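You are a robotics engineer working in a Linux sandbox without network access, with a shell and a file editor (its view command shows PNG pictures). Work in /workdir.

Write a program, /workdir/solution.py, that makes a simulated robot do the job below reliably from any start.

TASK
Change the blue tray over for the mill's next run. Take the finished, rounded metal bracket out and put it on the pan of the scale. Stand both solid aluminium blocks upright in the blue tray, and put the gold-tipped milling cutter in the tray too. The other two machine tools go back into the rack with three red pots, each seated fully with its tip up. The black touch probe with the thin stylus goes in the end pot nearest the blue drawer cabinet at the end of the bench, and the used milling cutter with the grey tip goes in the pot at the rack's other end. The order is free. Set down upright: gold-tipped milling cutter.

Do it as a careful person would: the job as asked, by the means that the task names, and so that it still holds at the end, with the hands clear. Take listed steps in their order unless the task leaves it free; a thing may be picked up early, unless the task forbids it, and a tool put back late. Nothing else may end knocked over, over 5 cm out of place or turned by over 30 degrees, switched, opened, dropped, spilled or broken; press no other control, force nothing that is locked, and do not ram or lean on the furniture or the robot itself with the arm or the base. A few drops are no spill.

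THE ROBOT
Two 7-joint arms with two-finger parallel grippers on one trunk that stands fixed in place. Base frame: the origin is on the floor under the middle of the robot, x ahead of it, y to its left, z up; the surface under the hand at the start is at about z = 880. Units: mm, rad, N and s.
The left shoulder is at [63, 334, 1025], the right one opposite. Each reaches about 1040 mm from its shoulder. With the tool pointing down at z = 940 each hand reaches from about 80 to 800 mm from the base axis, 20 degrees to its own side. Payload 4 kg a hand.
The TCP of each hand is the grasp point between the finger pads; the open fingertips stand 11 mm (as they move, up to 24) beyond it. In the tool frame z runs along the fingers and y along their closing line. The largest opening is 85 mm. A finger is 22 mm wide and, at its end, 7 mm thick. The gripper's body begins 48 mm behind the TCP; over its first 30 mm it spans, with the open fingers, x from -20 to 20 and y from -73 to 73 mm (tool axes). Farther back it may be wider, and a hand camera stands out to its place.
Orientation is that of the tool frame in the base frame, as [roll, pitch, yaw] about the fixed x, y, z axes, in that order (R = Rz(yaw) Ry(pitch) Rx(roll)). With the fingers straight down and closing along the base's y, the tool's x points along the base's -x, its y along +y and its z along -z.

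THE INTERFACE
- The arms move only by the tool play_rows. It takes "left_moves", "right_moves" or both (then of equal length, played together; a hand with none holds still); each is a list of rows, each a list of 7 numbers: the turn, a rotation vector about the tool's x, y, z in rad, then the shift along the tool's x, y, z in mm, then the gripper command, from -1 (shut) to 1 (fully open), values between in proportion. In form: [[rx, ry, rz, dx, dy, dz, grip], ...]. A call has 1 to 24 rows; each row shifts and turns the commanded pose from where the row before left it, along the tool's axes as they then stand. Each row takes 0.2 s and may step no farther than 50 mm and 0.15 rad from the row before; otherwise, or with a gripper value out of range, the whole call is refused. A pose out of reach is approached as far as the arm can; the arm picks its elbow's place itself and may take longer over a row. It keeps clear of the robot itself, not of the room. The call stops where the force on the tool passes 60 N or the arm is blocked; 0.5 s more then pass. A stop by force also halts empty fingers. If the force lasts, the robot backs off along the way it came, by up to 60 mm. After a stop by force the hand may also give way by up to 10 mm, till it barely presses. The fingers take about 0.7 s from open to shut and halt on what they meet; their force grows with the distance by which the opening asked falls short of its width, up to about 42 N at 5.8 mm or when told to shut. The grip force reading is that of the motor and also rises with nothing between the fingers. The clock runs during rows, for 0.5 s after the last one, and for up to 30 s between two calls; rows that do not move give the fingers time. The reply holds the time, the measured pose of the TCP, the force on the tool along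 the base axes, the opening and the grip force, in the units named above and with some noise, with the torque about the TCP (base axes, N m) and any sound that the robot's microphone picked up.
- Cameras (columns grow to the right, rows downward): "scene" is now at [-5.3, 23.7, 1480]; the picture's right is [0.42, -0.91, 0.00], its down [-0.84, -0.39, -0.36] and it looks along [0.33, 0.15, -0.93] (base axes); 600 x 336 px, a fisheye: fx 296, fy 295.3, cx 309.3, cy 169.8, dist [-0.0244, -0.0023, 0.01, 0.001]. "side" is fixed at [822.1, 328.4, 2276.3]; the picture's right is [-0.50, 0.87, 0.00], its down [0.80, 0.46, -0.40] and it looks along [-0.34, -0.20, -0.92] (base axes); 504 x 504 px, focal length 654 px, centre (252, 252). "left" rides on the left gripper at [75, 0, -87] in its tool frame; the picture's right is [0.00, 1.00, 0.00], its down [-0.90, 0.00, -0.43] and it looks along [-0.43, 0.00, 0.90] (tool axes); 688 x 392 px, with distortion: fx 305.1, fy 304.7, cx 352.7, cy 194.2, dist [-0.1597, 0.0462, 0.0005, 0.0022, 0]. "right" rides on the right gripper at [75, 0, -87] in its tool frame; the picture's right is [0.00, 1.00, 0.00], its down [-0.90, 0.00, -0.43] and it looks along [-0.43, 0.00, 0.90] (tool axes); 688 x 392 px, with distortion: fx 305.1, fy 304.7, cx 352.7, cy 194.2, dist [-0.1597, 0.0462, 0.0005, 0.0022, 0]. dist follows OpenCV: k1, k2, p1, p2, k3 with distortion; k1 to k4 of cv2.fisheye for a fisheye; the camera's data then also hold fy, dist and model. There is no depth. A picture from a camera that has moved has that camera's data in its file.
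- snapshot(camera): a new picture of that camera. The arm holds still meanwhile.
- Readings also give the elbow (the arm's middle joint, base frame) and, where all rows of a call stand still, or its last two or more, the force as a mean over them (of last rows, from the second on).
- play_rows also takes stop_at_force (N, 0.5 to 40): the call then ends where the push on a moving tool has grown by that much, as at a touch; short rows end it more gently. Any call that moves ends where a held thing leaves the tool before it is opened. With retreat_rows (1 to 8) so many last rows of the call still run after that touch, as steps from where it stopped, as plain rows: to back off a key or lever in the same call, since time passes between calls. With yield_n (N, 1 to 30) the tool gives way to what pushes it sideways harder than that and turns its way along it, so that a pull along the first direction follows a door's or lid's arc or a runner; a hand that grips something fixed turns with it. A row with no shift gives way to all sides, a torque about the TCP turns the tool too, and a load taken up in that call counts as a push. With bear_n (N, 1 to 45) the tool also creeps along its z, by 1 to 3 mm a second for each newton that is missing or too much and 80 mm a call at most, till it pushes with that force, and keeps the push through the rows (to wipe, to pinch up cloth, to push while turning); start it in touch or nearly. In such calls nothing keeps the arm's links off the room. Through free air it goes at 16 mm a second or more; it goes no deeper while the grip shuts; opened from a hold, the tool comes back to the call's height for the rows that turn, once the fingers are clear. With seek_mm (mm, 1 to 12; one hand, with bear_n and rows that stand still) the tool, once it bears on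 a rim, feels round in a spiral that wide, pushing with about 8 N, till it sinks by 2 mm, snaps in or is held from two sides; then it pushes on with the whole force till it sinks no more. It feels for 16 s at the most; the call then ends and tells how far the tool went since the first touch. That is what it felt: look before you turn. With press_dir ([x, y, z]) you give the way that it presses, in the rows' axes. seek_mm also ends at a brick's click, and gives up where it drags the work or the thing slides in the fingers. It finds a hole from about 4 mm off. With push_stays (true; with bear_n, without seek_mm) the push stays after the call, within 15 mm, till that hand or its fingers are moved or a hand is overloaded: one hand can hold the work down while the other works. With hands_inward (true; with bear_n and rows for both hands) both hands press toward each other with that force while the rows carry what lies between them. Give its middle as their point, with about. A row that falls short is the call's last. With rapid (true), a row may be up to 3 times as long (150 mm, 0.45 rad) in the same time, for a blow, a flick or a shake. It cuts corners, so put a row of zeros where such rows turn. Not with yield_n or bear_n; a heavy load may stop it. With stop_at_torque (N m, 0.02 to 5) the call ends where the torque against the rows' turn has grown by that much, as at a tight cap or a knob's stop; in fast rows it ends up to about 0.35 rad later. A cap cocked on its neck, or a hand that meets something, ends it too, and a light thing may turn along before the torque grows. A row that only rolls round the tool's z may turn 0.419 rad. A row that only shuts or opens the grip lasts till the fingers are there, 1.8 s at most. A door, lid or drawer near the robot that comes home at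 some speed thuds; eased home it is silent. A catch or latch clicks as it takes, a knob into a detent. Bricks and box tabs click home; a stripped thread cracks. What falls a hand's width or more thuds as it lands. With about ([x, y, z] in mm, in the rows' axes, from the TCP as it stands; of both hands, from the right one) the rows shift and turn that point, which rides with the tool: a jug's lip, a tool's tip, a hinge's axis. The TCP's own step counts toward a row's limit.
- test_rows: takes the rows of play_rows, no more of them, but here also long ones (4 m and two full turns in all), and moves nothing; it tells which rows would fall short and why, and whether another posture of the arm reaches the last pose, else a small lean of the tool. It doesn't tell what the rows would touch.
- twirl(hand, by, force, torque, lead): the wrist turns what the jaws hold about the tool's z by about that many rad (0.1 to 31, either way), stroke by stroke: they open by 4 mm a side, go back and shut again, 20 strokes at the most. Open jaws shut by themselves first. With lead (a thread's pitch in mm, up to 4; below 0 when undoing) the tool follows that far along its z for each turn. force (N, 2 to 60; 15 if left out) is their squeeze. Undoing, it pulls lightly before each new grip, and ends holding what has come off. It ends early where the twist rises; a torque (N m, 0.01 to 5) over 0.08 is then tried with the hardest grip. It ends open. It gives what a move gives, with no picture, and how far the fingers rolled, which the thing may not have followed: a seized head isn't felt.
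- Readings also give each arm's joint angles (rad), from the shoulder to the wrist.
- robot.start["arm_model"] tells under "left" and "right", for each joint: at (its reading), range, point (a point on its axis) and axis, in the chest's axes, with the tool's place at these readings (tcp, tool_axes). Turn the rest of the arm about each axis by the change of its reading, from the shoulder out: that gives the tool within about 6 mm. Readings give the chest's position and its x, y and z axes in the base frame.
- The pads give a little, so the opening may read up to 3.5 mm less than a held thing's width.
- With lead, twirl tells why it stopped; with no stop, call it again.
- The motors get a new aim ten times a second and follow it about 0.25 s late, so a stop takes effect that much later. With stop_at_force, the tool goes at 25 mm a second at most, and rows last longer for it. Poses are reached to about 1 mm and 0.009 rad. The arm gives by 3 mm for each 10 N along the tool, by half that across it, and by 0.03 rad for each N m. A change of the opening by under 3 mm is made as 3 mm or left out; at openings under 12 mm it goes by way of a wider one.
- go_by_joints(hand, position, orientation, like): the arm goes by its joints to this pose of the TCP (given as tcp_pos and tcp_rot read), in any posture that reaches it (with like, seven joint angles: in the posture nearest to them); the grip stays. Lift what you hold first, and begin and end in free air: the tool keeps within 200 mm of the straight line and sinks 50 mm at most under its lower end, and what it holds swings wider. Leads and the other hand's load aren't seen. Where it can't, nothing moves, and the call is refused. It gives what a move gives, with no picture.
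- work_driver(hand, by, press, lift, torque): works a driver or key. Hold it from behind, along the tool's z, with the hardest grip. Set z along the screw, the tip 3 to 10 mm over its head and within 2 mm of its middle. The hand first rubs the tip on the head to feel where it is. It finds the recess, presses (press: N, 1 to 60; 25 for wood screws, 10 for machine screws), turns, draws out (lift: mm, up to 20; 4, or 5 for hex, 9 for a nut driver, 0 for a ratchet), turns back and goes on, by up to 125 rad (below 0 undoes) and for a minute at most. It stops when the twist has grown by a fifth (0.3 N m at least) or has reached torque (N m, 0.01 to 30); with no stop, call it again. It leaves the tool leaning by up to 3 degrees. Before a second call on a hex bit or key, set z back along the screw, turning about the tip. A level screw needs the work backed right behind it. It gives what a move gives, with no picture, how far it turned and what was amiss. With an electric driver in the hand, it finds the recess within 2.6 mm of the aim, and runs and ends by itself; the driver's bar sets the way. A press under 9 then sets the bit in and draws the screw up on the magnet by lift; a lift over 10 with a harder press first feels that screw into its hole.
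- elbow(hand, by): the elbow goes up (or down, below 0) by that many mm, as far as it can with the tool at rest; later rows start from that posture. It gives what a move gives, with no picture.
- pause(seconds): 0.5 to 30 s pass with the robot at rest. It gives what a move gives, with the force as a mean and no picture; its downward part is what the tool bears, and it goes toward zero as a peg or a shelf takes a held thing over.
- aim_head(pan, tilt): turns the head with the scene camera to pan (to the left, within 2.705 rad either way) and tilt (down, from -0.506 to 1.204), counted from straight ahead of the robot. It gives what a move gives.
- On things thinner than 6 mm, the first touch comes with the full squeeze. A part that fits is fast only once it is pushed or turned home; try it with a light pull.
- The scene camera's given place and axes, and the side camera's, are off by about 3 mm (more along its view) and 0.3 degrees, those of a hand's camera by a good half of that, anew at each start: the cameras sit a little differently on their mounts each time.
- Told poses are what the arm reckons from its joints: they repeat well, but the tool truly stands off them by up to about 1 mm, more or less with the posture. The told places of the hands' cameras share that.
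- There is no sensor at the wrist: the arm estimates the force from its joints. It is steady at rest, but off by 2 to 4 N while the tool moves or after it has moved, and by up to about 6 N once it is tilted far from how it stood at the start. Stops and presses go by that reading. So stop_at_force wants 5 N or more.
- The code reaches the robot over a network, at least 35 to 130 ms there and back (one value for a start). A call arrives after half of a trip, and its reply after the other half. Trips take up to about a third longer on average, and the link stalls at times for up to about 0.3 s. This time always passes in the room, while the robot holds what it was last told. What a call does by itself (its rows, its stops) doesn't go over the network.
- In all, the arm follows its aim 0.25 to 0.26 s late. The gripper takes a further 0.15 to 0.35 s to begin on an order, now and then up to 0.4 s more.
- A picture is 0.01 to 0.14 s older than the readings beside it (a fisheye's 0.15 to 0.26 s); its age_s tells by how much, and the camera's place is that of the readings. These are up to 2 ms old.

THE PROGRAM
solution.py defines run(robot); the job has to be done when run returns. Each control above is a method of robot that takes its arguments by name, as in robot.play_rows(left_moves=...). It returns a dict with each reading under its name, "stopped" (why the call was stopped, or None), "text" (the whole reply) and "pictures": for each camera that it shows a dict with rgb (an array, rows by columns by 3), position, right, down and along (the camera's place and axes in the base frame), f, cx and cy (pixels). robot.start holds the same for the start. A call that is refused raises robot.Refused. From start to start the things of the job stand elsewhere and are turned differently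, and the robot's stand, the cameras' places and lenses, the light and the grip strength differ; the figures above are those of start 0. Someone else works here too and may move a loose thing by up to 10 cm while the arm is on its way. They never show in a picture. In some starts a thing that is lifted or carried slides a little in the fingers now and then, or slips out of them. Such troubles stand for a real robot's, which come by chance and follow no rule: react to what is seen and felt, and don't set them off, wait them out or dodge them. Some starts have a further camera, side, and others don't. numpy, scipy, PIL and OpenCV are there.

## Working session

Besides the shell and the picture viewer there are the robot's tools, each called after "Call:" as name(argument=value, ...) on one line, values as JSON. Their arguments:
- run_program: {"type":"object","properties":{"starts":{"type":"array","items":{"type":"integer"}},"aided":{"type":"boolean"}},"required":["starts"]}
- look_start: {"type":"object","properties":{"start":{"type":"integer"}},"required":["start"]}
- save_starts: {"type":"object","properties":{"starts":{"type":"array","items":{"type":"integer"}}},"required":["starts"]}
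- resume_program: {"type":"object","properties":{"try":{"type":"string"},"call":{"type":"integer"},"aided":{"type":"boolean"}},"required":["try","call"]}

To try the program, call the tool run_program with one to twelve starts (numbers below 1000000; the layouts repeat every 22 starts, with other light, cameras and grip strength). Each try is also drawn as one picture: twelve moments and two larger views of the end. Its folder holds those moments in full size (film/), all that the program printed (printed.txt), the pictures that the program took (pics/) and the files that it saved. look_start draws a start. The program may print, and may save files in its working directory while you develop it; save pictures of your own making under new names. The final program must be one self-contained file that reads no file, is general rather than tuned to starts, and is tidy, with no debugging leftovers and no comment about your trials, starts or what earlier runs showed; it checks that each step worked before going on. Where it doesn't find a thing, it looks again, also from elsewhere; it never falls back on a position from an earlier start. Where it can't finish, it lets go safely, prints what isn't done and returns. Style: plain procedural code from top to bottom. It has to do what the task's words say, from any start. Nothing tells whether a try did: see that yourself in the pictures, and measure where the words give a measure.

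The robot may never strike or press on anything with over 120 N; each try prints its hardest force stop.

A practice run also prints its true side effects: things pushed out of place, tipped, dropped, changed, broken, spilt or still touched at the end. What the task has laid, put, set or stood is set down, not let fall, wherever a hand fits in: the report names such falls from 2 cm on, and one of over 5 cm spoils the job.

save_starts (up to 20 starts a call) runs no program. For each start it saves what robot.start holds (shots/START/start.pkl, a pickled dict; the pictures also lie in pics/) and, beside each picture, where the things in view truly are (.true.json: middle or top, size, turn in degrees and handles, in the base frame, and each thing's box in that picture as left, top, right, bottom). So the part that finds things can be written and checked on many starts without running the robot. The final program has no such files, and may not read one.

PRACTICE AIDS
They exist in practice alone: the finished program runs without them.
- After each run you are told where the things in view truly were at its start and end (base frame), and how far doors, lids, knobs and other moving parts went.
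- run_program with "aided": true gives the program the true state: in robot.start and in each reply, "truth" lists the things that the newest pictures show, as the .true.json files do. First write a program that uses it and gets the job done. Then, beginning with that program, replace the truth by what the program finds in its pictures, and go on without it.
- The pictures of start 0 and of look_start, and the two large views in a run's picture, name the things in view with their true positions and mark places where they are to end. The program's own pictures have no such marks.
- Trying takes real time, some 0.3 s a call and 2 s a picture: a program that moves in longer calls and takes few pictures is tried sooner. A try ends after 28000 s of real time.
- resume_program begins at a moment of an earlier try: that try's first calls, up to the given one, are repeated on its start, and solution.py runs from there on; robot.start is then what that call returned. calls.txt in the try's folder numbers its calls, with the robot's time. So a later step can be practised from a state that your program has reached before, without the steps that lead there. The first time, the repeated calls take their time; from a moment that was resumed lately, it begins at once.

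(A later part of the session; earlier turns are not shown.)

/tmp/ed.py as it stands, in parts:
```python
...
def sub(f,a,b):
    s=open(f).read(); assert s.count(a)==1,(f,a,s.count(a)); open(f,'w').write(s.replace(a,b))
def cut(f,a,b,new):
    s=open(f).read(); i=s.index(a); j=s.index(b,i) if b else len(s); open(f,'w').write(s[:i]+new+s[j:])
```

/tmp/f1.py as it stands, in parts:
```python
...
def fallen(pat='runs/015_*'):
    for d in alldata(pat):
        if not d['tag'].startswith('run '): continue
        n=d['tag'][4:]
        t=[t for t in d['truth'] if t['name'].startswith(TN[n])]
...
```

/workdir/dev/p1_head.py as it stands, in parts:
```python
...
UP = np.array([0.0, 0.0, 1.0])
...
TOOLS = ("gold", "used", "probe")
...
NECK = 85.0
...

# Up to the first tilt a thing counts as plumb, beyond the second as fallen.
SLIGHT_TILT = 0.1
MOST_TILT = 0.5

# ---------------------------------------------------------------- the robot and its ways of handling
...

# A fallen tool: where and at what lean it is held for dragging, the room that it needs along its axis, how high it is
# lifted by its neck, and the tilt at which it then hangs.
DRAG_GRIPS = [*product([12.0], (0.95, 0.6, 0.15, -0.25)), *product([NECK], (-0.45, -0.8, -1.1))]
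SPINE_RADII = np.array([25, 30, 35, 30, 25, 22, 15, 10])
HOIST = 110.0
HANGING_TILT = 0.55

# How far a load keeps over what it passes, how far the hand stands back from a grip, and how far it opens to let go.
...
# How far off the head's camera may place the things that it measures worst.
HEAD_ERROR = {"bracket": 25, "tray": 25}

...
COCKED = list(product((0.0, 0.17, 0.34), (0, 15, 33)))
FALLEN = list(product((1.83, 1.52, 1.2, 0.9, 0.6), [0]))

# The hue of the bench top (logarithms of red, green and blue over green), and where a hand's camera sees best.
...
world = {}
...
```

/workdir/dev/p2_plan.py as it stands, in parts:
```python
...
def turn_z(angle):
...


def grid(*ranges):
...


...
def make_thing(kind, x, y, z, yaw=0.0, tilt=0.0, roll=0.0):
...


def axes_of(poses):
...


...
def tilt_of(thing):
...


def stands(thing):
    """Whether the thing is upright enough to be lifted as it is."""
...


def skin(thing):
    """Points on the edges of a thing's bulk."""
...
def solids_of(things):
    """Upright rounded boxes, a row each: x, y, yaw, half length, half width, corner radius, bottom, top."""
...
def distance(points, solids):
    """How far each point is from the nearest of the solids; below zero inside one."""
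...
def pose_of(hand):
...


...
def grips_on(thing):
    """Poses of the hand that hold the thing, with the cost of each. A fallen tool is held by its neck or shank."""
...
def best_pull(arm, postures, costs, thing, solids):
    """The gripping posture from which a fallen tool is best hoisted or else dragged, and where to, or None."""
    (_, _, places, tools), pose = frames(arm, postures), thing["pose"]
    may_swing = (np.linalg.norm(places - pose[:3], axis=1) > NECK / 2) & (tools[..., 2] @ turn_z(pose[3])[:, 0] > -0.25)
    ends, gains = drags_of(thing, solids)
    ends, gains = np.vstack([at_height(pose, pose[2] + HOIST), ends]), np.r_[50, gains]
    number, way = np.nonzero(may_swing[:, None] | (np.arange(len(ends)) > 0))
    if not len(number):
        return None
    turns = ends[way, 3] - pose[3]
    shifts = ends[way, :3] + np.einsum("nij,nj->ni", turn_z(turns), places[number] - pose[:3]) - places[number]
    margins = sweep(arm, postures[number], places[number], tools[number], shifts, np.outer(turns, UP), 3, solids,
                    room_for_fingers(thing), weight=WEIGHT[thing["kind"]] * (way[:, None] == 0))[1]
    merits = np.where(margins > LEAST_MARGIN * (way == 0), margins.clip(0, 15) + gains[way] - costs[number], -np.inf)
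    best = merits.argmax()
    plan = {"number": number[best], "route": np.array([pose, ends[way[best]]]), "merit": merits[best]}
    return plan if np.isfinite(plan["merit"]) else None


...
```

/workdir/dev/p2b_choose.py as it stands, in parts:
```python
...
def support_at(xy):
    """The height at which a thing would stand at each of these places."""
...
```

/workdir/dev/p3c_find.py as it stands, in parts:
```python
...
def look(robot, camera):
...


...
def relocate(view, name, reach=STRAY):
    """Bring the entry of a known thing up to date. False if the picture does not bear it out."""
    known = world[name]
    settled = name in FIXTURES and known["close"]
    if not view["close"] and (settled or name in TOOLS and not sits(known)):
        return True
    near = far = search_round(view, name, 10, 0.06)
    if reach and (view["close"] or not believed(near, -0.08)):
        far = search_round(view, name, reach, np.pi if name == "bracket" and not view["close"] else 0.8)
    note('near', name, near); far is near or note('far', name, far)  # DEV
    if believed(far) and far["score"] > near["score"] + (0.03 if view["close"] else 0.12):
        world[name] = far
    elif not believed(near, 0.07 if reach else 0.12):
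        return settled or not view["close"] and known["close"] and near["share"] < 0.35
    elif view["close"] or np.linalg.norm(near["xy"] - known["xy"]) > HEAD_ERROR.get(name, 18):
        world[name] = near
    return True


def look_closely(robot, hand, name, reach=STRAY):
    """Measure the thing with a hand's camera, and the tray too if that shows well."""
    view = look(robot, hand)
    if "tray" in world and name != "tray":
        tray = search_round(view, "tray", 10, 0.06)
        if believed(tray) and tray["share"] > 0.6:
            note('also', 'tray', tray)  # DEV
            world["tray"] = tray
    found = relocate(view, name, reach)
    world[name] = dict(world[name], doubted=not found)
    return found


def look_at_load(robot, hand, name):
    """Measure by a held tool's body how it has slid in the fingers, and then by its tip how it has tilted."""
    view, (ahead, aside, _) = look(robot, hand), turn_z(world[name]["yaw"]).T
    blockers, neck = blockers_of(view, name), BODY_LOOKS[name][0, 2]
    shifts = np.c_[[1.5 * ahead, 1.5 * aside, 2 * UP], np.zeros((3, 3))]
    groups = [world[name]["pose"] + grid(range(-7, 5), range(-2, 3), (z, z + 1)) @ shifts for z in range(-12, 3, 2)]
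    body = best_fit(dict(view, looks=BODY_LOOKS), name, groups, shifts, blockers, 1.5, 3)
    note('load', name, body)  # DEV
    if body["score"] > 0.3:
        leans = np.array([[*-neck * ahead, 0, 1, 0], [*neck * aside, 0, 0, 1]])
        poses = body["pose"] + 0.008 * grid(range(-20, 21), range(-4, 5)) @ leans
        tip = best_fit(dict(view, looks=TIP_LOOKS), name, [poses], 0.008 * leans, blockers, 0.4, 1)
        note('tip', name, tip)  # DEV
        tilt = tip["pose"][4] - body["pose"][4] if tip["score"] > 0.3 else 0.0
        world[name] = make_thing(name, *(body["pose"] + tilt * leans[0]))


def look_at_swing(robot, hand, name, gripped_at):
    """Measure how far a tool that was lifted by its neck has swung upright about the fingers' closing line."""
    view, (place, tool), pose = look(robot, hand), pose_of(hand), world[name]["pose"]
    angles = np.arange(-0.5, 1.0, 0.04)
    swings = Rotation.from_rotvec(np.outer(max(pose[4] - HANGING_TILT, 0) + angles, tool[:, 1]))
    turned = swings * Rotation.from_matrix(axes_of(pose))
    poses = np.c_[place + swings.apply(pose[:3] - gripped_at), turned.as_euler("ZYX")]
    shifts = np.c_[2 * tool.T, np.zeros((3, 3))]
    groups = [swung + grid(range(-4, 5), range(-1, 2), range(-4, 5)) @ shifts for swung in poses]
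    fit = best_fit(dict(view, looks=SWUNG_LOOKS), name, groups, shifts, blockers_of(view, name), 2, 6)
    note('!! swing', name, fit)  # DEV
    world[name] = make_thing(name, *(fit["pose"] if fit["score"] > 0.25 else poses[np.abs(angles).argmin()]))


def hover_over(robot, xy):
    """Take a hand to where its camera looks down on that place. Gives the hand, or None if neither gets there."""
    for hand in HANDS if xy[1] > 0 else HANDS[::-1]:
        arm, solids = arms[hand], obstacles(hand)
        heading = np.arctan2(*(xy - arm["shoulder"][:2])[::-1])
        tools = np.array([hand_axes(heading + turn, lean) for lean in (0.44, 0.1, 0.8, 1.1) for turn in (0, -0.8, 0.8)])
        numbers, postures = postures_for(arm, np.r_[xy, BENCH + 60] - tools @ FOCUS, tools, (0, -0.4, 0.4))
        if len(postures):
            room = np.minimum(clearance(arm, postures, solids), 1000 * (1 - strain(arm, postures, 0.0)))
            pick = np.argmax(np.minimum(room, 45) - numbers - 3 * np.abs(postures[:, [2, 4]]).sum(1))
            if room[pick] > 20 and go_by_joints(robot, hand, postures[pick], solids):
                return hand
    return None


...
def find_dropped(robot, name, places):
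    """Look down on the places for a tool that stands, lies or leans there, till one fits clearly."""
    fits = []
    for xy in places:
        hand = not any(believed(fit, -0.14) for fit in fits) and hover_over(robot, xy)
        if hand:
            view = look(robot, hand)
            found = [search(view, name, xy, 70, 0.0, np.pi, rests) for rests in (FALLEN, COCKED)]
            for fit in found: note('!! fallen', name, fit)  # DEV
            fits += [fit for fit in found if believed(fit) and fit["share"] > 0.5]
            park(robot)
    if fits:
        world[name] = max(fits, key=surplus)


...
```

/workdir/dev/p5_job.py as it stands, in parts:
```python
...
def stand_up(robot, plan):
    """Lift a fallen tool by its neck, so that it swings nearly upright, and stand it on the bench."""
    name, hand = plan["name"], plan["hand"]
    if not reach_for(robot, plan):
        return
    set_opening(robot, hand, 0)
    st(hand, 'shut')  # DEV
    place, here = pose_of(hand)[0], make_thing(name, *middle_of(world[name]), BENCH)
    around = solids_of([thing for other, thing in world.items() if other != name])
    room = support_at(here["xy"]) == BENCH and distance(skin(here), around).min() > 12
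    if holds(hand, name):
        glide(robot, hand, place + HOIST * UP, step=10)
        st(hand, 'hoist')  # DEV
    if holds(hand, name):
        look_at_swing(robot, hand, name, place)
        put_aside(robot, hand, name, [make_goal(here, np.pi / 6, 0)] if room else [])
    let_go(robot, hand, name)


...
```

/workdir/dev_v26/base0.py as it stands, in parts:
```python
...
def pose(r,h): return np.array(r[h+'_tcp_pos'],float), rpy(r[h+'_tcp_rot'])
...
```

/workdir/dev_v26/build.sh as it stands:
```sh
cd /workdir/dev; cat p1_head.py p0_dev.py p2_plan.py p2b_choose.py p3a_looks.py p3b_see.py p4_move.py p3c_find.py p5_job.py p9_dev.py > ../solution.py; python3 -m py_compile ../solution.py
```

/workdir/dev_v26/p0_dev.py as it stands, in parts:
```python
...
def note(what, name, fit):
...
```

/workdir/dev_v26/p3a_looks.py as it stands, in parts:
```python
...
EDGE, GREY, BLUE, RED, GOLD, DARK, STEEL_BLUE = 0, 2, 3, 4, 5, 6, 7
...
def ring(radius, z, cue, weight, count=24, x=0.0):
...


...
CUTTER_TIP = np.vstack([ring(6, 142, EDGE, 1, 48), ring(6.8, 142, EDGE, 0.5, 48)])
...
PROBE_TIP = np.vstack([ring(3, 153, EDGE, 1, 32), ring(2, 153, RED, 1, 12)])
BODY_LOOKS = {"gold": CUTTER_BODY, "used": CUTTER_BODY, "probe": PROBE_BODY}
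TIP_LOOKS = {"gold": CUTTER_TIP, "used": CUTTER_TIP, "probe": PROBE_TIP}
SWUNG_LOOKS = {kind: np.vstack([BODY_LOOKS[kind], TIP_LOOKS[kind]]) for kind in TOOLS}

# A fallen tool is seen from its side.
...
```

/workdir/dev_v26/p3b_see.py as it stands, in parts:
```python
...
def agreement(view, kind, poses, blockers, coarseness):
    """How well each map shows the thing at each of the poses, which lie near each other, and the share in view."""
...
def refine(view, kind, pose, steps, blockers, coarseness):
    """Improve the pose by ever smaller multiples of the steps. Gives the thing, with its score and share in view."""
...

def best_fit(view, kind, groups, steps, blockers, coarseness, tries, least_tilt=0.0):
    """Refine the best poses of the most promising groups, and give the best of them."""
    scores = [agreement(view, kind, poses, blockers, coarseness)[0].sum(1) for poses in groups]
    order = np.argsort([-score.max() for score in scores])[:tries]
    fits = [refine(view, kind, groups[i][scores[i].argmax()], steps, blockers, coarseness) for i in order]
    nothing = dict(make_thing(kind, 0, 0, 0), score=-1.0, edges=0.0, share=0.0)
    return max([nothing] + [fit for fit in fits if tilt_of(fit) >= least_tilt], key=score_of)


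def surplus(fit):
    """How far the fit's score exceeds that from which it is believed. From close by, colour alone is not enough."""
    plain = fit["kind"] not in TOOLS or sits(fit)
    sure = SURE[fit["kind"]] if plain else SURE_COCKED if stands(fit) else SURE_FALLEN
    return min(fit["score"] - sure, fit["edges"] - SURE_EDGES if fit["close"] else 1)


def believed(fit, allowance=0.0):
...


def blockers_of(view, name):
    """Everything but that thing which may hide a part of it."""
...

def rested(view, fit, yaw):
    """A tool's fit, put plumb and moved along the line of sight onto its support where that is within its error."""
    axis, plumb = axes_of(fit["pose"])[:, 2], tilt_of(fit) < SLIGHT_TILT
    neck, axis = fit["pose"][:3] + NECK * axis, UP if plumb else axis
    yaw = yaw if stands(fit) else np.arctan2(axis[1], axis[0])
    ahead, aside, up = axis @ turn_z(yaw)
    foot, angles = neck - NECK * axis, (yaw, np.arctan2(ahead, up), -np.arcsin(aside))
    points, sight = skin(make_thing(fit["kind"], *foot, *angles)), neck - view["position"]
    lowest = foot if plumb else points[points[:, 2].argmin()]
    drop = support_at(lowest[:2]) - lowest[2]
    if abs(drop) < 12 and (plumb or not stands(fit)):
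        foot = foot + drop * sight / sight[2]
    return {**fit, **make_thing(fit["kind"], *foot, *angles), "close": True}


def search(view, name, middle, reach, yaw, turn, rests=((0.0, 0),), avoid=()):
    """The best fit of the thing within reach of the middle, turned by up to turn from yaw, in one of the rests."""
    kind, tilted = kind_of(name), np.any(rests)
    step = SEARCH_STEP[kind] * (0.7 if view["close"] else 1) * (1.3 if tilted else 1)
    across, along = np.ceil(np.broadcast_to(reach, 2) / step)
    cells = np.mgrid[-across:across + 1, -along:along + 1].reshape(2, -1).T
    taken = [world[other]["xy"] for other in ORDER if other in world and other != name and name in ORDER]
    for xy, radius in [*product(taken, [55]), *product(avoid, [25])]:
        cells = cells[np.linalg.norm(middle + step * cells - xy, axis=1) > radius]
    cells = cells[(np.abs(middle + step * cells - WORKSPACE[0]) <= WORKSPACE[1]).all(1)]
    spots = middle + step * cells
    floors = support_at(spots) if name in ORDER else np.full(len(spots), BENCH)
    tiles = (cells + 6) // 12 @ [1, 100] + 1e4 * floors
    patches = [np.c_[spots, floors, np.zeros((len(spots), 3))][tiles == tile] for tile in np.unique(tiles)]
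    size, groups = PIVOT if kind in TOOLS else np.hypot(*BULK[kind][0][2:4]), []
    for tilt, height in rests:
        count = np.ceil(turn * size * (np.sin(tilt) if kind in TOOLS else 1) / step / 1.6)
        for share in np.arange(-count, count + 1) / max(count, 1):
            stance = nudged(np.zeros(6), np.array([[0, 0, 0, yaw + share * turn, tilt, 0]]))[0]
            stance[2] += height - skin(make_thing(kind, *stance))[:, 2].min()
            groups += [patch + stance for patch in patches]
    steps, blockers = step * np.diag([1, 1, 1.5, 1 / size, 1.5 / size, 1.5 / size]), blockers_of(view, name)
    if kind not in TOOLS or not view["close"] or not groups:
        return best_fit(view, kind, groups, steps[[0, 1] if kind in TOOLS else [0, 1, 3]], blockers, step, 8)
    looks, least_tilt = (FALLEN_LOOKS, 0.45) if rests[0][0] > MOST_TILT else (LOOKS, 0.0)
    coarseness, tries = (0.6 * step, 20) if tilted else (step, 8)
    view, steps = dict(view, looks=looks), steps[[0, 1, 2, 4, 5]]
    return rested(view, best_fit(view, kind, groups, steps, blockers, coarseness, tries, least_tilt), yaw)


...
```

```bash
cd /workdir/dev; python3 - <<'E'
exec(open('/tmp/ed.py').read())
sub('p3a_looks.py','''SWUNG_LOOKS = {kind: np.vstack([BODY_LOOKS[kind], TIP_LOOKS[kind]]) for kind in TOOLS}
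''','''CUTTER_SWUNG = np.vstack([ring(20, 95, EDGE, 2, 48), ring(31.5, 53, EDGE, 3, 48), CUTTER_TIP])
PROBE_SWUNG = np.vstack([ring(16, 120, EDGE, 2, 48), ring(20, 95, EDGE, 2, 48), ring(31.5, 53, EDGE, 3, 48),
                         ring(14.5, 120, DARK, 0.5), PROBE_TIP])
SWUNG_LOOKS = {"gold": CUTTER_SWUNG, "used": CUTTER_SWUNG, "probe": PROBE_SWUNG}
''')
cut('p3c_find.py','def look_at_swing(','def hover_over','''def look_at_swing(robot, hand, name):
    """Measure how a tool that was lifted by its neck has swung about the fingers' closing line."""
    view, (place, tool) = dict(look(robot, hand), looks=SWUNG_LOOKS), pose_of(hand)
    swings = Rotation.from_matrix(tool) * Rotation.from_rotvec(np.outer(np.pi - np.arange(0.1, 1.2, 0.03), [0, 1, 0]))
    poses, shifts = np.c_[place - swings.apply(NECK * UP), swings.as_euler("ZYX")], np.c_[2 * tool.T, np.zeros((3, 3))]
    groups = [pose + grid(range(-8, 7), range(-1, 2), range(-6, 9)) @ shifts for pose in poses]
    fit = best_of(name, refined(view, name, groups, shifts, blockers_of(view, name), 1, len(groups)))
    note('!! swing', name, fit)  # DEV
    world[name] = make_thing(name, *fit["pose"])


''')
sub('p3c_find.py','''body = best_fit(dict(view, looks=BODY_LOOKS), name, groups, shifts, blockers, 1.5, 3)''','''body = best_of(name, refined(dict(view, looks=BODY_LOOKS), name, groups, shifts, blockers, 1.5, 3))''')
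sub('p3c_find.py','''tip = best_fit(dict(view, looks=TIP_LOOKS), name, [poses], 0.008 * leans, blockers, 0.4, 1)''','''tip = best_of(name, refined(dict(view, looks=TIP_LOOKS), name, [poses], 0.008 * leans, blockers, 0.4, 1))''')
sub('p3c_find.py','''for rests in (FALLEN, COCKED)]''','''for rests in (LYING, LEANING, COCKED)]''')
sub('p5_job.py','look_at_swing(robot, hand, name, place)','look_at_swing(robot, hand, name)')
cut('p3b_see.py','def best_fit(','def surplus','''def refined(view, kind, groups, steps, blockers, coarseness, tries):
    """Fits that start from the best poses of the most promising groups."""
    scores = [agreement(view, kind, poses, blockers, coarseness)[0].sum(1) for poses in groups]
    order = np.argsort([-score.max() for score in scores])[:tries]
    return [refine(view, kind, groups[i][scores[i].argmax()], steps, blockers, coarseness) for i in order]


def best_of(kind, fits):
    return max([dict(make_thing(kind, 0, 0, 0), score=-1.0, edges=0.0, share=0.0), *fits], key=score_of)


''')
cut('p3b_see.py','def rested(','def search(','''def rested(view, fit, yaw):
    """A tool's fit, put plumb and moved along the line of sight onto its support where that is within its error.

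    It loses score if it is sunk in its support, or is out of balance with nothing near to prop it up.
    """
    axis, plumb = axes_of(fit["pose"])[:, 2], tilt_of(fit) < SLIGHT_TILT
    neck, axis = fit["pose"][:3] + NECK * axis, UP if plumb else axis
    yaw = yaw if stands(fit) else np.arctan2(axis[1], axis[0])
    ahead, aside, up = axis @ turn_z(yaw)
    foot, angles = neck - NECK * axis, (yaw, np.arctan2(ahead, up), -np.arcsin(aside))
    points, sight = skin(make_thing(fit["kind"], *foot, *angles)), neck - view["position"]
    lowest = foot if plumb else points[points[:, 2].argmin()]
    drop = support_at(lowest[:2]) - lowest[2]
    if abs(drop) < 12 and (plumb or not stands(fit)):
        foot = foot + drop * sight / sight[2]
    props = solids_of([thing for name, thing in world.items() if name != fit["kind"]])
    steady = abs(drop) < 12 and (plumb or tilt_of(fit) > LYING_TILT) or distance(points, props).min() < 15
    score = fit["score"] - (0.2 if drop > 12 else 0.0 if steady else 0.1)
    return {**fit, **make_thing(fit["kind"], *foot, *angles), "close": True, "score": score}


''')
sub('p3b_see.py','''        return best_fit(view, kind, groups, steps[[0, 1] if kind in TOOLS else [0, 1, 3]], blockers, step, 8)
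''','''        steps = steps[[0, 1] if kind in TOOLS else [0, 1, 3]]
        return best_of(kind, refined(view, kind, groups, steps, blockers, step, 8))
''')
sub('p3b_see.py','''    view, steps = dict(view, looks=looks), steps[[0, 1, 2, 4, 5]]
    return rested(view, best_fit(view, kind, groups, steps, blockers, coarseness, tries, least_tilt), yaw)
''','''    fits = refined(dict(view, looks=looks), kind, groups, steps[[0, 1, 2, 4, 5]], blockers, coarseness, tries)
    return best_of(kind, [rested(view, fit, yaw) for fit in fits if tilt_of(fit) >= least_tilt])
''')
sub('p1_head.py','''FALLEN = list(product((1.83, 1.52, 1.2, 0.9, 0.6), [0]))
''','''LEANING = list(product((1.2, 0.9, 0.6), [0]))
LYING = list(product((1.83, 1.52), [0]))
''')
sub('p1_head.py','''# Up to the first tilt a thing counts as plumb, beyond the second as fallen.
SLIGHT_TILT = 0.1
MOST_TILT = 0.5
''','''# Up to the first tilt a thing counts as plumb, beyond the second as fallen; beyond the third it needs no prop.
SLIGHT_TILT = 0.1
MOST_TILT = 0.5
LYING_TILT = 1.4
''')
sub('p1_head.py','''# A fallen tool: where and at what lean it is held for dragging, the room that it needs along its axis, how high it is
# lifted by its neck, and the tilt at which it then hangs.
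''','''# A fallen tool: where and at what lean it is held for dragging, the room that it needs along its axis, and how high it
# is lifted by its neck.
''')
sub('p1_head.py','HANGING_TILT = 0.55\n','')
sub('p2_plan.py','''    may_swing = (np.linalg.norm(places - pose[:3], axis=1) > NECK / 2) & (tools[..., 2] @ turn_z(pose[3])[:, 0] > -0.25)
''','''    to_tip = turn_z(pose[3])[:, 0] @ tools
    may_swing = (np.linalg.norm(places - pose[:3], axis=1) > NECK / 2) & (to_tip[:, 0] > 0) & (to_tip[:, 2] > -0.25)
''')
sub('p1_head.py','HEAD_ERROR = {"bracket": 25, "tray": 25}','HEAD_ERROR = {"bracket": 25, "tray": 35}')
cut('p3c_find.py','''    if believed(far) and far["score"] > near["score"]''','def look_closely','''    moved = believed(far) and far["score"] > near["score"] + (0.03 if view["close"] else 0.12)
    if not moved and not believed(near, 0.07 if reach else 0.12):
        return settled or not view["close"] and known["close"] and near["share"] < 0.35
    fit = far if moved else near
    differs = np.linalg.norm(fit["xy"] - known["xy"]) > HEAD_ERROR.get(name, 18) or abs(fit["yaw"] - known["yaw"]) > 0.2
    if view["close"] or differs or moved and not known["close"]:
        world[name] = fit
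    return True


''')
E
grep -n 'grips.append\|hand_axes(roll' p2_plan.py; python3 - <<'E'
import numpy as np
exec(open('/workdir/dev/p1_head.py').read()); exec(open('/workdir/dev/p2_plan.py').read())
t=make_thing('used',0,0,924,0.0,1.83,0); P,T,C=grips_on(t); tt=np.array([1.,0,0])@T
ok=(np.linalg.norm(P-t['pose'][:3],axis=1)>42)&(tt[:,2]>-0.25)
for i in np.nonzero(ok)[0][::3]: print(i,tt[i].round(2),end='; ')
E
```

```text
280:        grips = [(turn_z(roll) @ [-short, 0, NECK], hand_axes(roll, max(thing["pose"][4] + lean, 0.62)),
284:            tool = hand_axes(roll, max(thing["pose"][4], np.pi / 2) + lean) @ turn_z(flip)
285:            grips.append((z * UP - 8 * tool[:, 2], tool, 10 + 5 * abs(roll)))
0 [0.96 0.   0.3 ]; 3 [0.95 0.08 0.31]; 6 [0.93 0.14 0.33]; 9 [ 0.93 -0.14  0.33]; 12 [0.87 0.08 0.49]; 15 [ 0.87 -0.08  0.49]; 18 [ 0.85 -0.14  0.51]; 21 [1.  0.  0.1]; 24 [ 0.99 -0.08  0.11]; 27 [0.98 0.14 0.14]; 30 [ 1.   0.  -0.1]; 33 [ 0.99  0.08 -0.09]; 36 [ 0.99  0.14 -0.06]; 39 [ 0.99 -0.14 -0.06]; 
```

```bash
cd /workdir/dev; ls -la; cat build.sh final.sh; wc -l p*.py; grep -n "best_fit\|FALLEN\|HANGING_TILT" p*.py
```

```text
total 260
drwxr-xr-x  2 agent agent  4096 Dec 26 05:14 .
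drwxr-xr-x 15 agent agent  4096 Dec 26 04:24 ..
-rw-r--r--  1 agent agent  4634 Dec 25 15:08 aid1.py
-rw-r--r--  1 agent agent  1322 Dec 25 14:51 base0.py
-rw-r--r--  1 agent agent   189 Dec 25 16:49 build.sh
-rw-r--r--  1 agent agent  1988 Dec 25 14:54 cam.py
-rw-r--r--  1 agent agent  1114 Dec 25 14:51 ex1.py
-rw-r--r--  1 agent agent  1850 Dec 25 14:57 ex2.py
-rw-r--r--  1 agent agent  1109 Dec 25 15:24 ex3.py
-rw-r--r--  1 agent agent  3244 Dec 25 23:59 ex_pinch.py
-rw-r--r--  1 agent agent   453 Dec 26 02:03 final.sh
-rw-r--r--  1 agent agent  1051 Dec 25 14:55 kin.py
-rw-r--r--  1 agent agent  1133 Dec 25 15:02 layouts.py
-rw-r--r--  1 agent agent  3413 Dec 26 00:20 p0_dev.py
-rw-r--r--  1 agent agent  7605 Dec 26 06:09 p1_head.py
-rw-r--r--  1 agent agent 24821 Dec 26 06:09 p2_plan.py
-rw-r--r--  1 agent agent  6764 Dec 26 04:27 p2b_choose.py
-rw-r--r--  1 agent agent  1815 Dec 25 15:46 p3_truth.py
-rw-r--r--  1 agent agent  6849 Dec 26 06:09 p3a_looks.py
-rw-r--r--  1 agent agent 13991 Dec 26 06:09 p3b_see.py
-rw-r--r--  1 agent agent  9858 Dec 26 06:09 p3c_find.py
-rw-r--r--  1 agent agent  3266 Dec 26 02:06 p4_move.py
-rw-r--r--  1 agent agent 12130 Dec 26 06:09 p5_job.py
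-rw-r--r--  1 agent agent  1866 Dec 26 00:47 p8_drop.py
-rw-r--r--  1 agent agent   688 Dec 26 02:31 p8b_drop.py
-rw-r--r--  1 agent agent   203 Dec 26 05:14 p8c_sag.py
-rw-r--r--  1 agent agent   377 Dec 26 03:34 p9_dev.py
-rw-r--r--  1 agent agent 81942 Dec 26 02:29 solution_final_v24.py
cd /workdir/dev; cat p1_head.py p0_dev.py p2_plan.py p2b_choose.py p3a_looks.py p3b_see.py p4_move.py p3c_find.py p5_job.py p9_dev.py > ../solution.py; python3 -m py_compile ../solution.py
cd /workdir/dev
python3 - <<'PY'
import re
src = ''.join(open('/workdir/dev/' + f + '.py').read() for f in 'p1_head p2_plan p2b_choose p3a_looks p3b_see p4_move p3c_find p5_job'.split())
src = ''.join(l for l in src.splitlines(True) if not l.rstrip().endswith('# DEV'))
src = re.sub(r'\n{4,}', '\n\n\n', src).rstrip() + '\n'
open('/workdir/solution.py', 'w').write(src)
PY
python3 -m py_compile ../solution.py; python3 /tmp/lint.py /workdir/solution.py
   45 p0_dev.py
  162 p1_head.py
  470 p2_plan.py
  145 p2b_choose.py
   47 p3_truth.py
  111 p3a_looks.py
  242 p3b_see.py
  198 p3c_find.py
   67 p4_move.py
  264 p5_job.py
   29 p8_drop.py
   16 p8b_drop.py
    8 p8c_sag.py
    9 p9_dev.py
 1813 total
p1_head.py:134:SURE_FALLEN = 0.3
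p3a_looks.py:106:FALLEN_LOOKS = {kind: np.vstack(parts) for kind, parts in {
p3b_see.py:140:    sure = SURE[fit["kind"]] if plain else SURE_COCKED if stands(fit) else SURE_FALLEN
p3b_see.py:207:    looks, least_tilt = (FALLEN_LOOKS, 0.45) if rests[0][0] > MOST_TILT else (LOOKS, 0.0)
```

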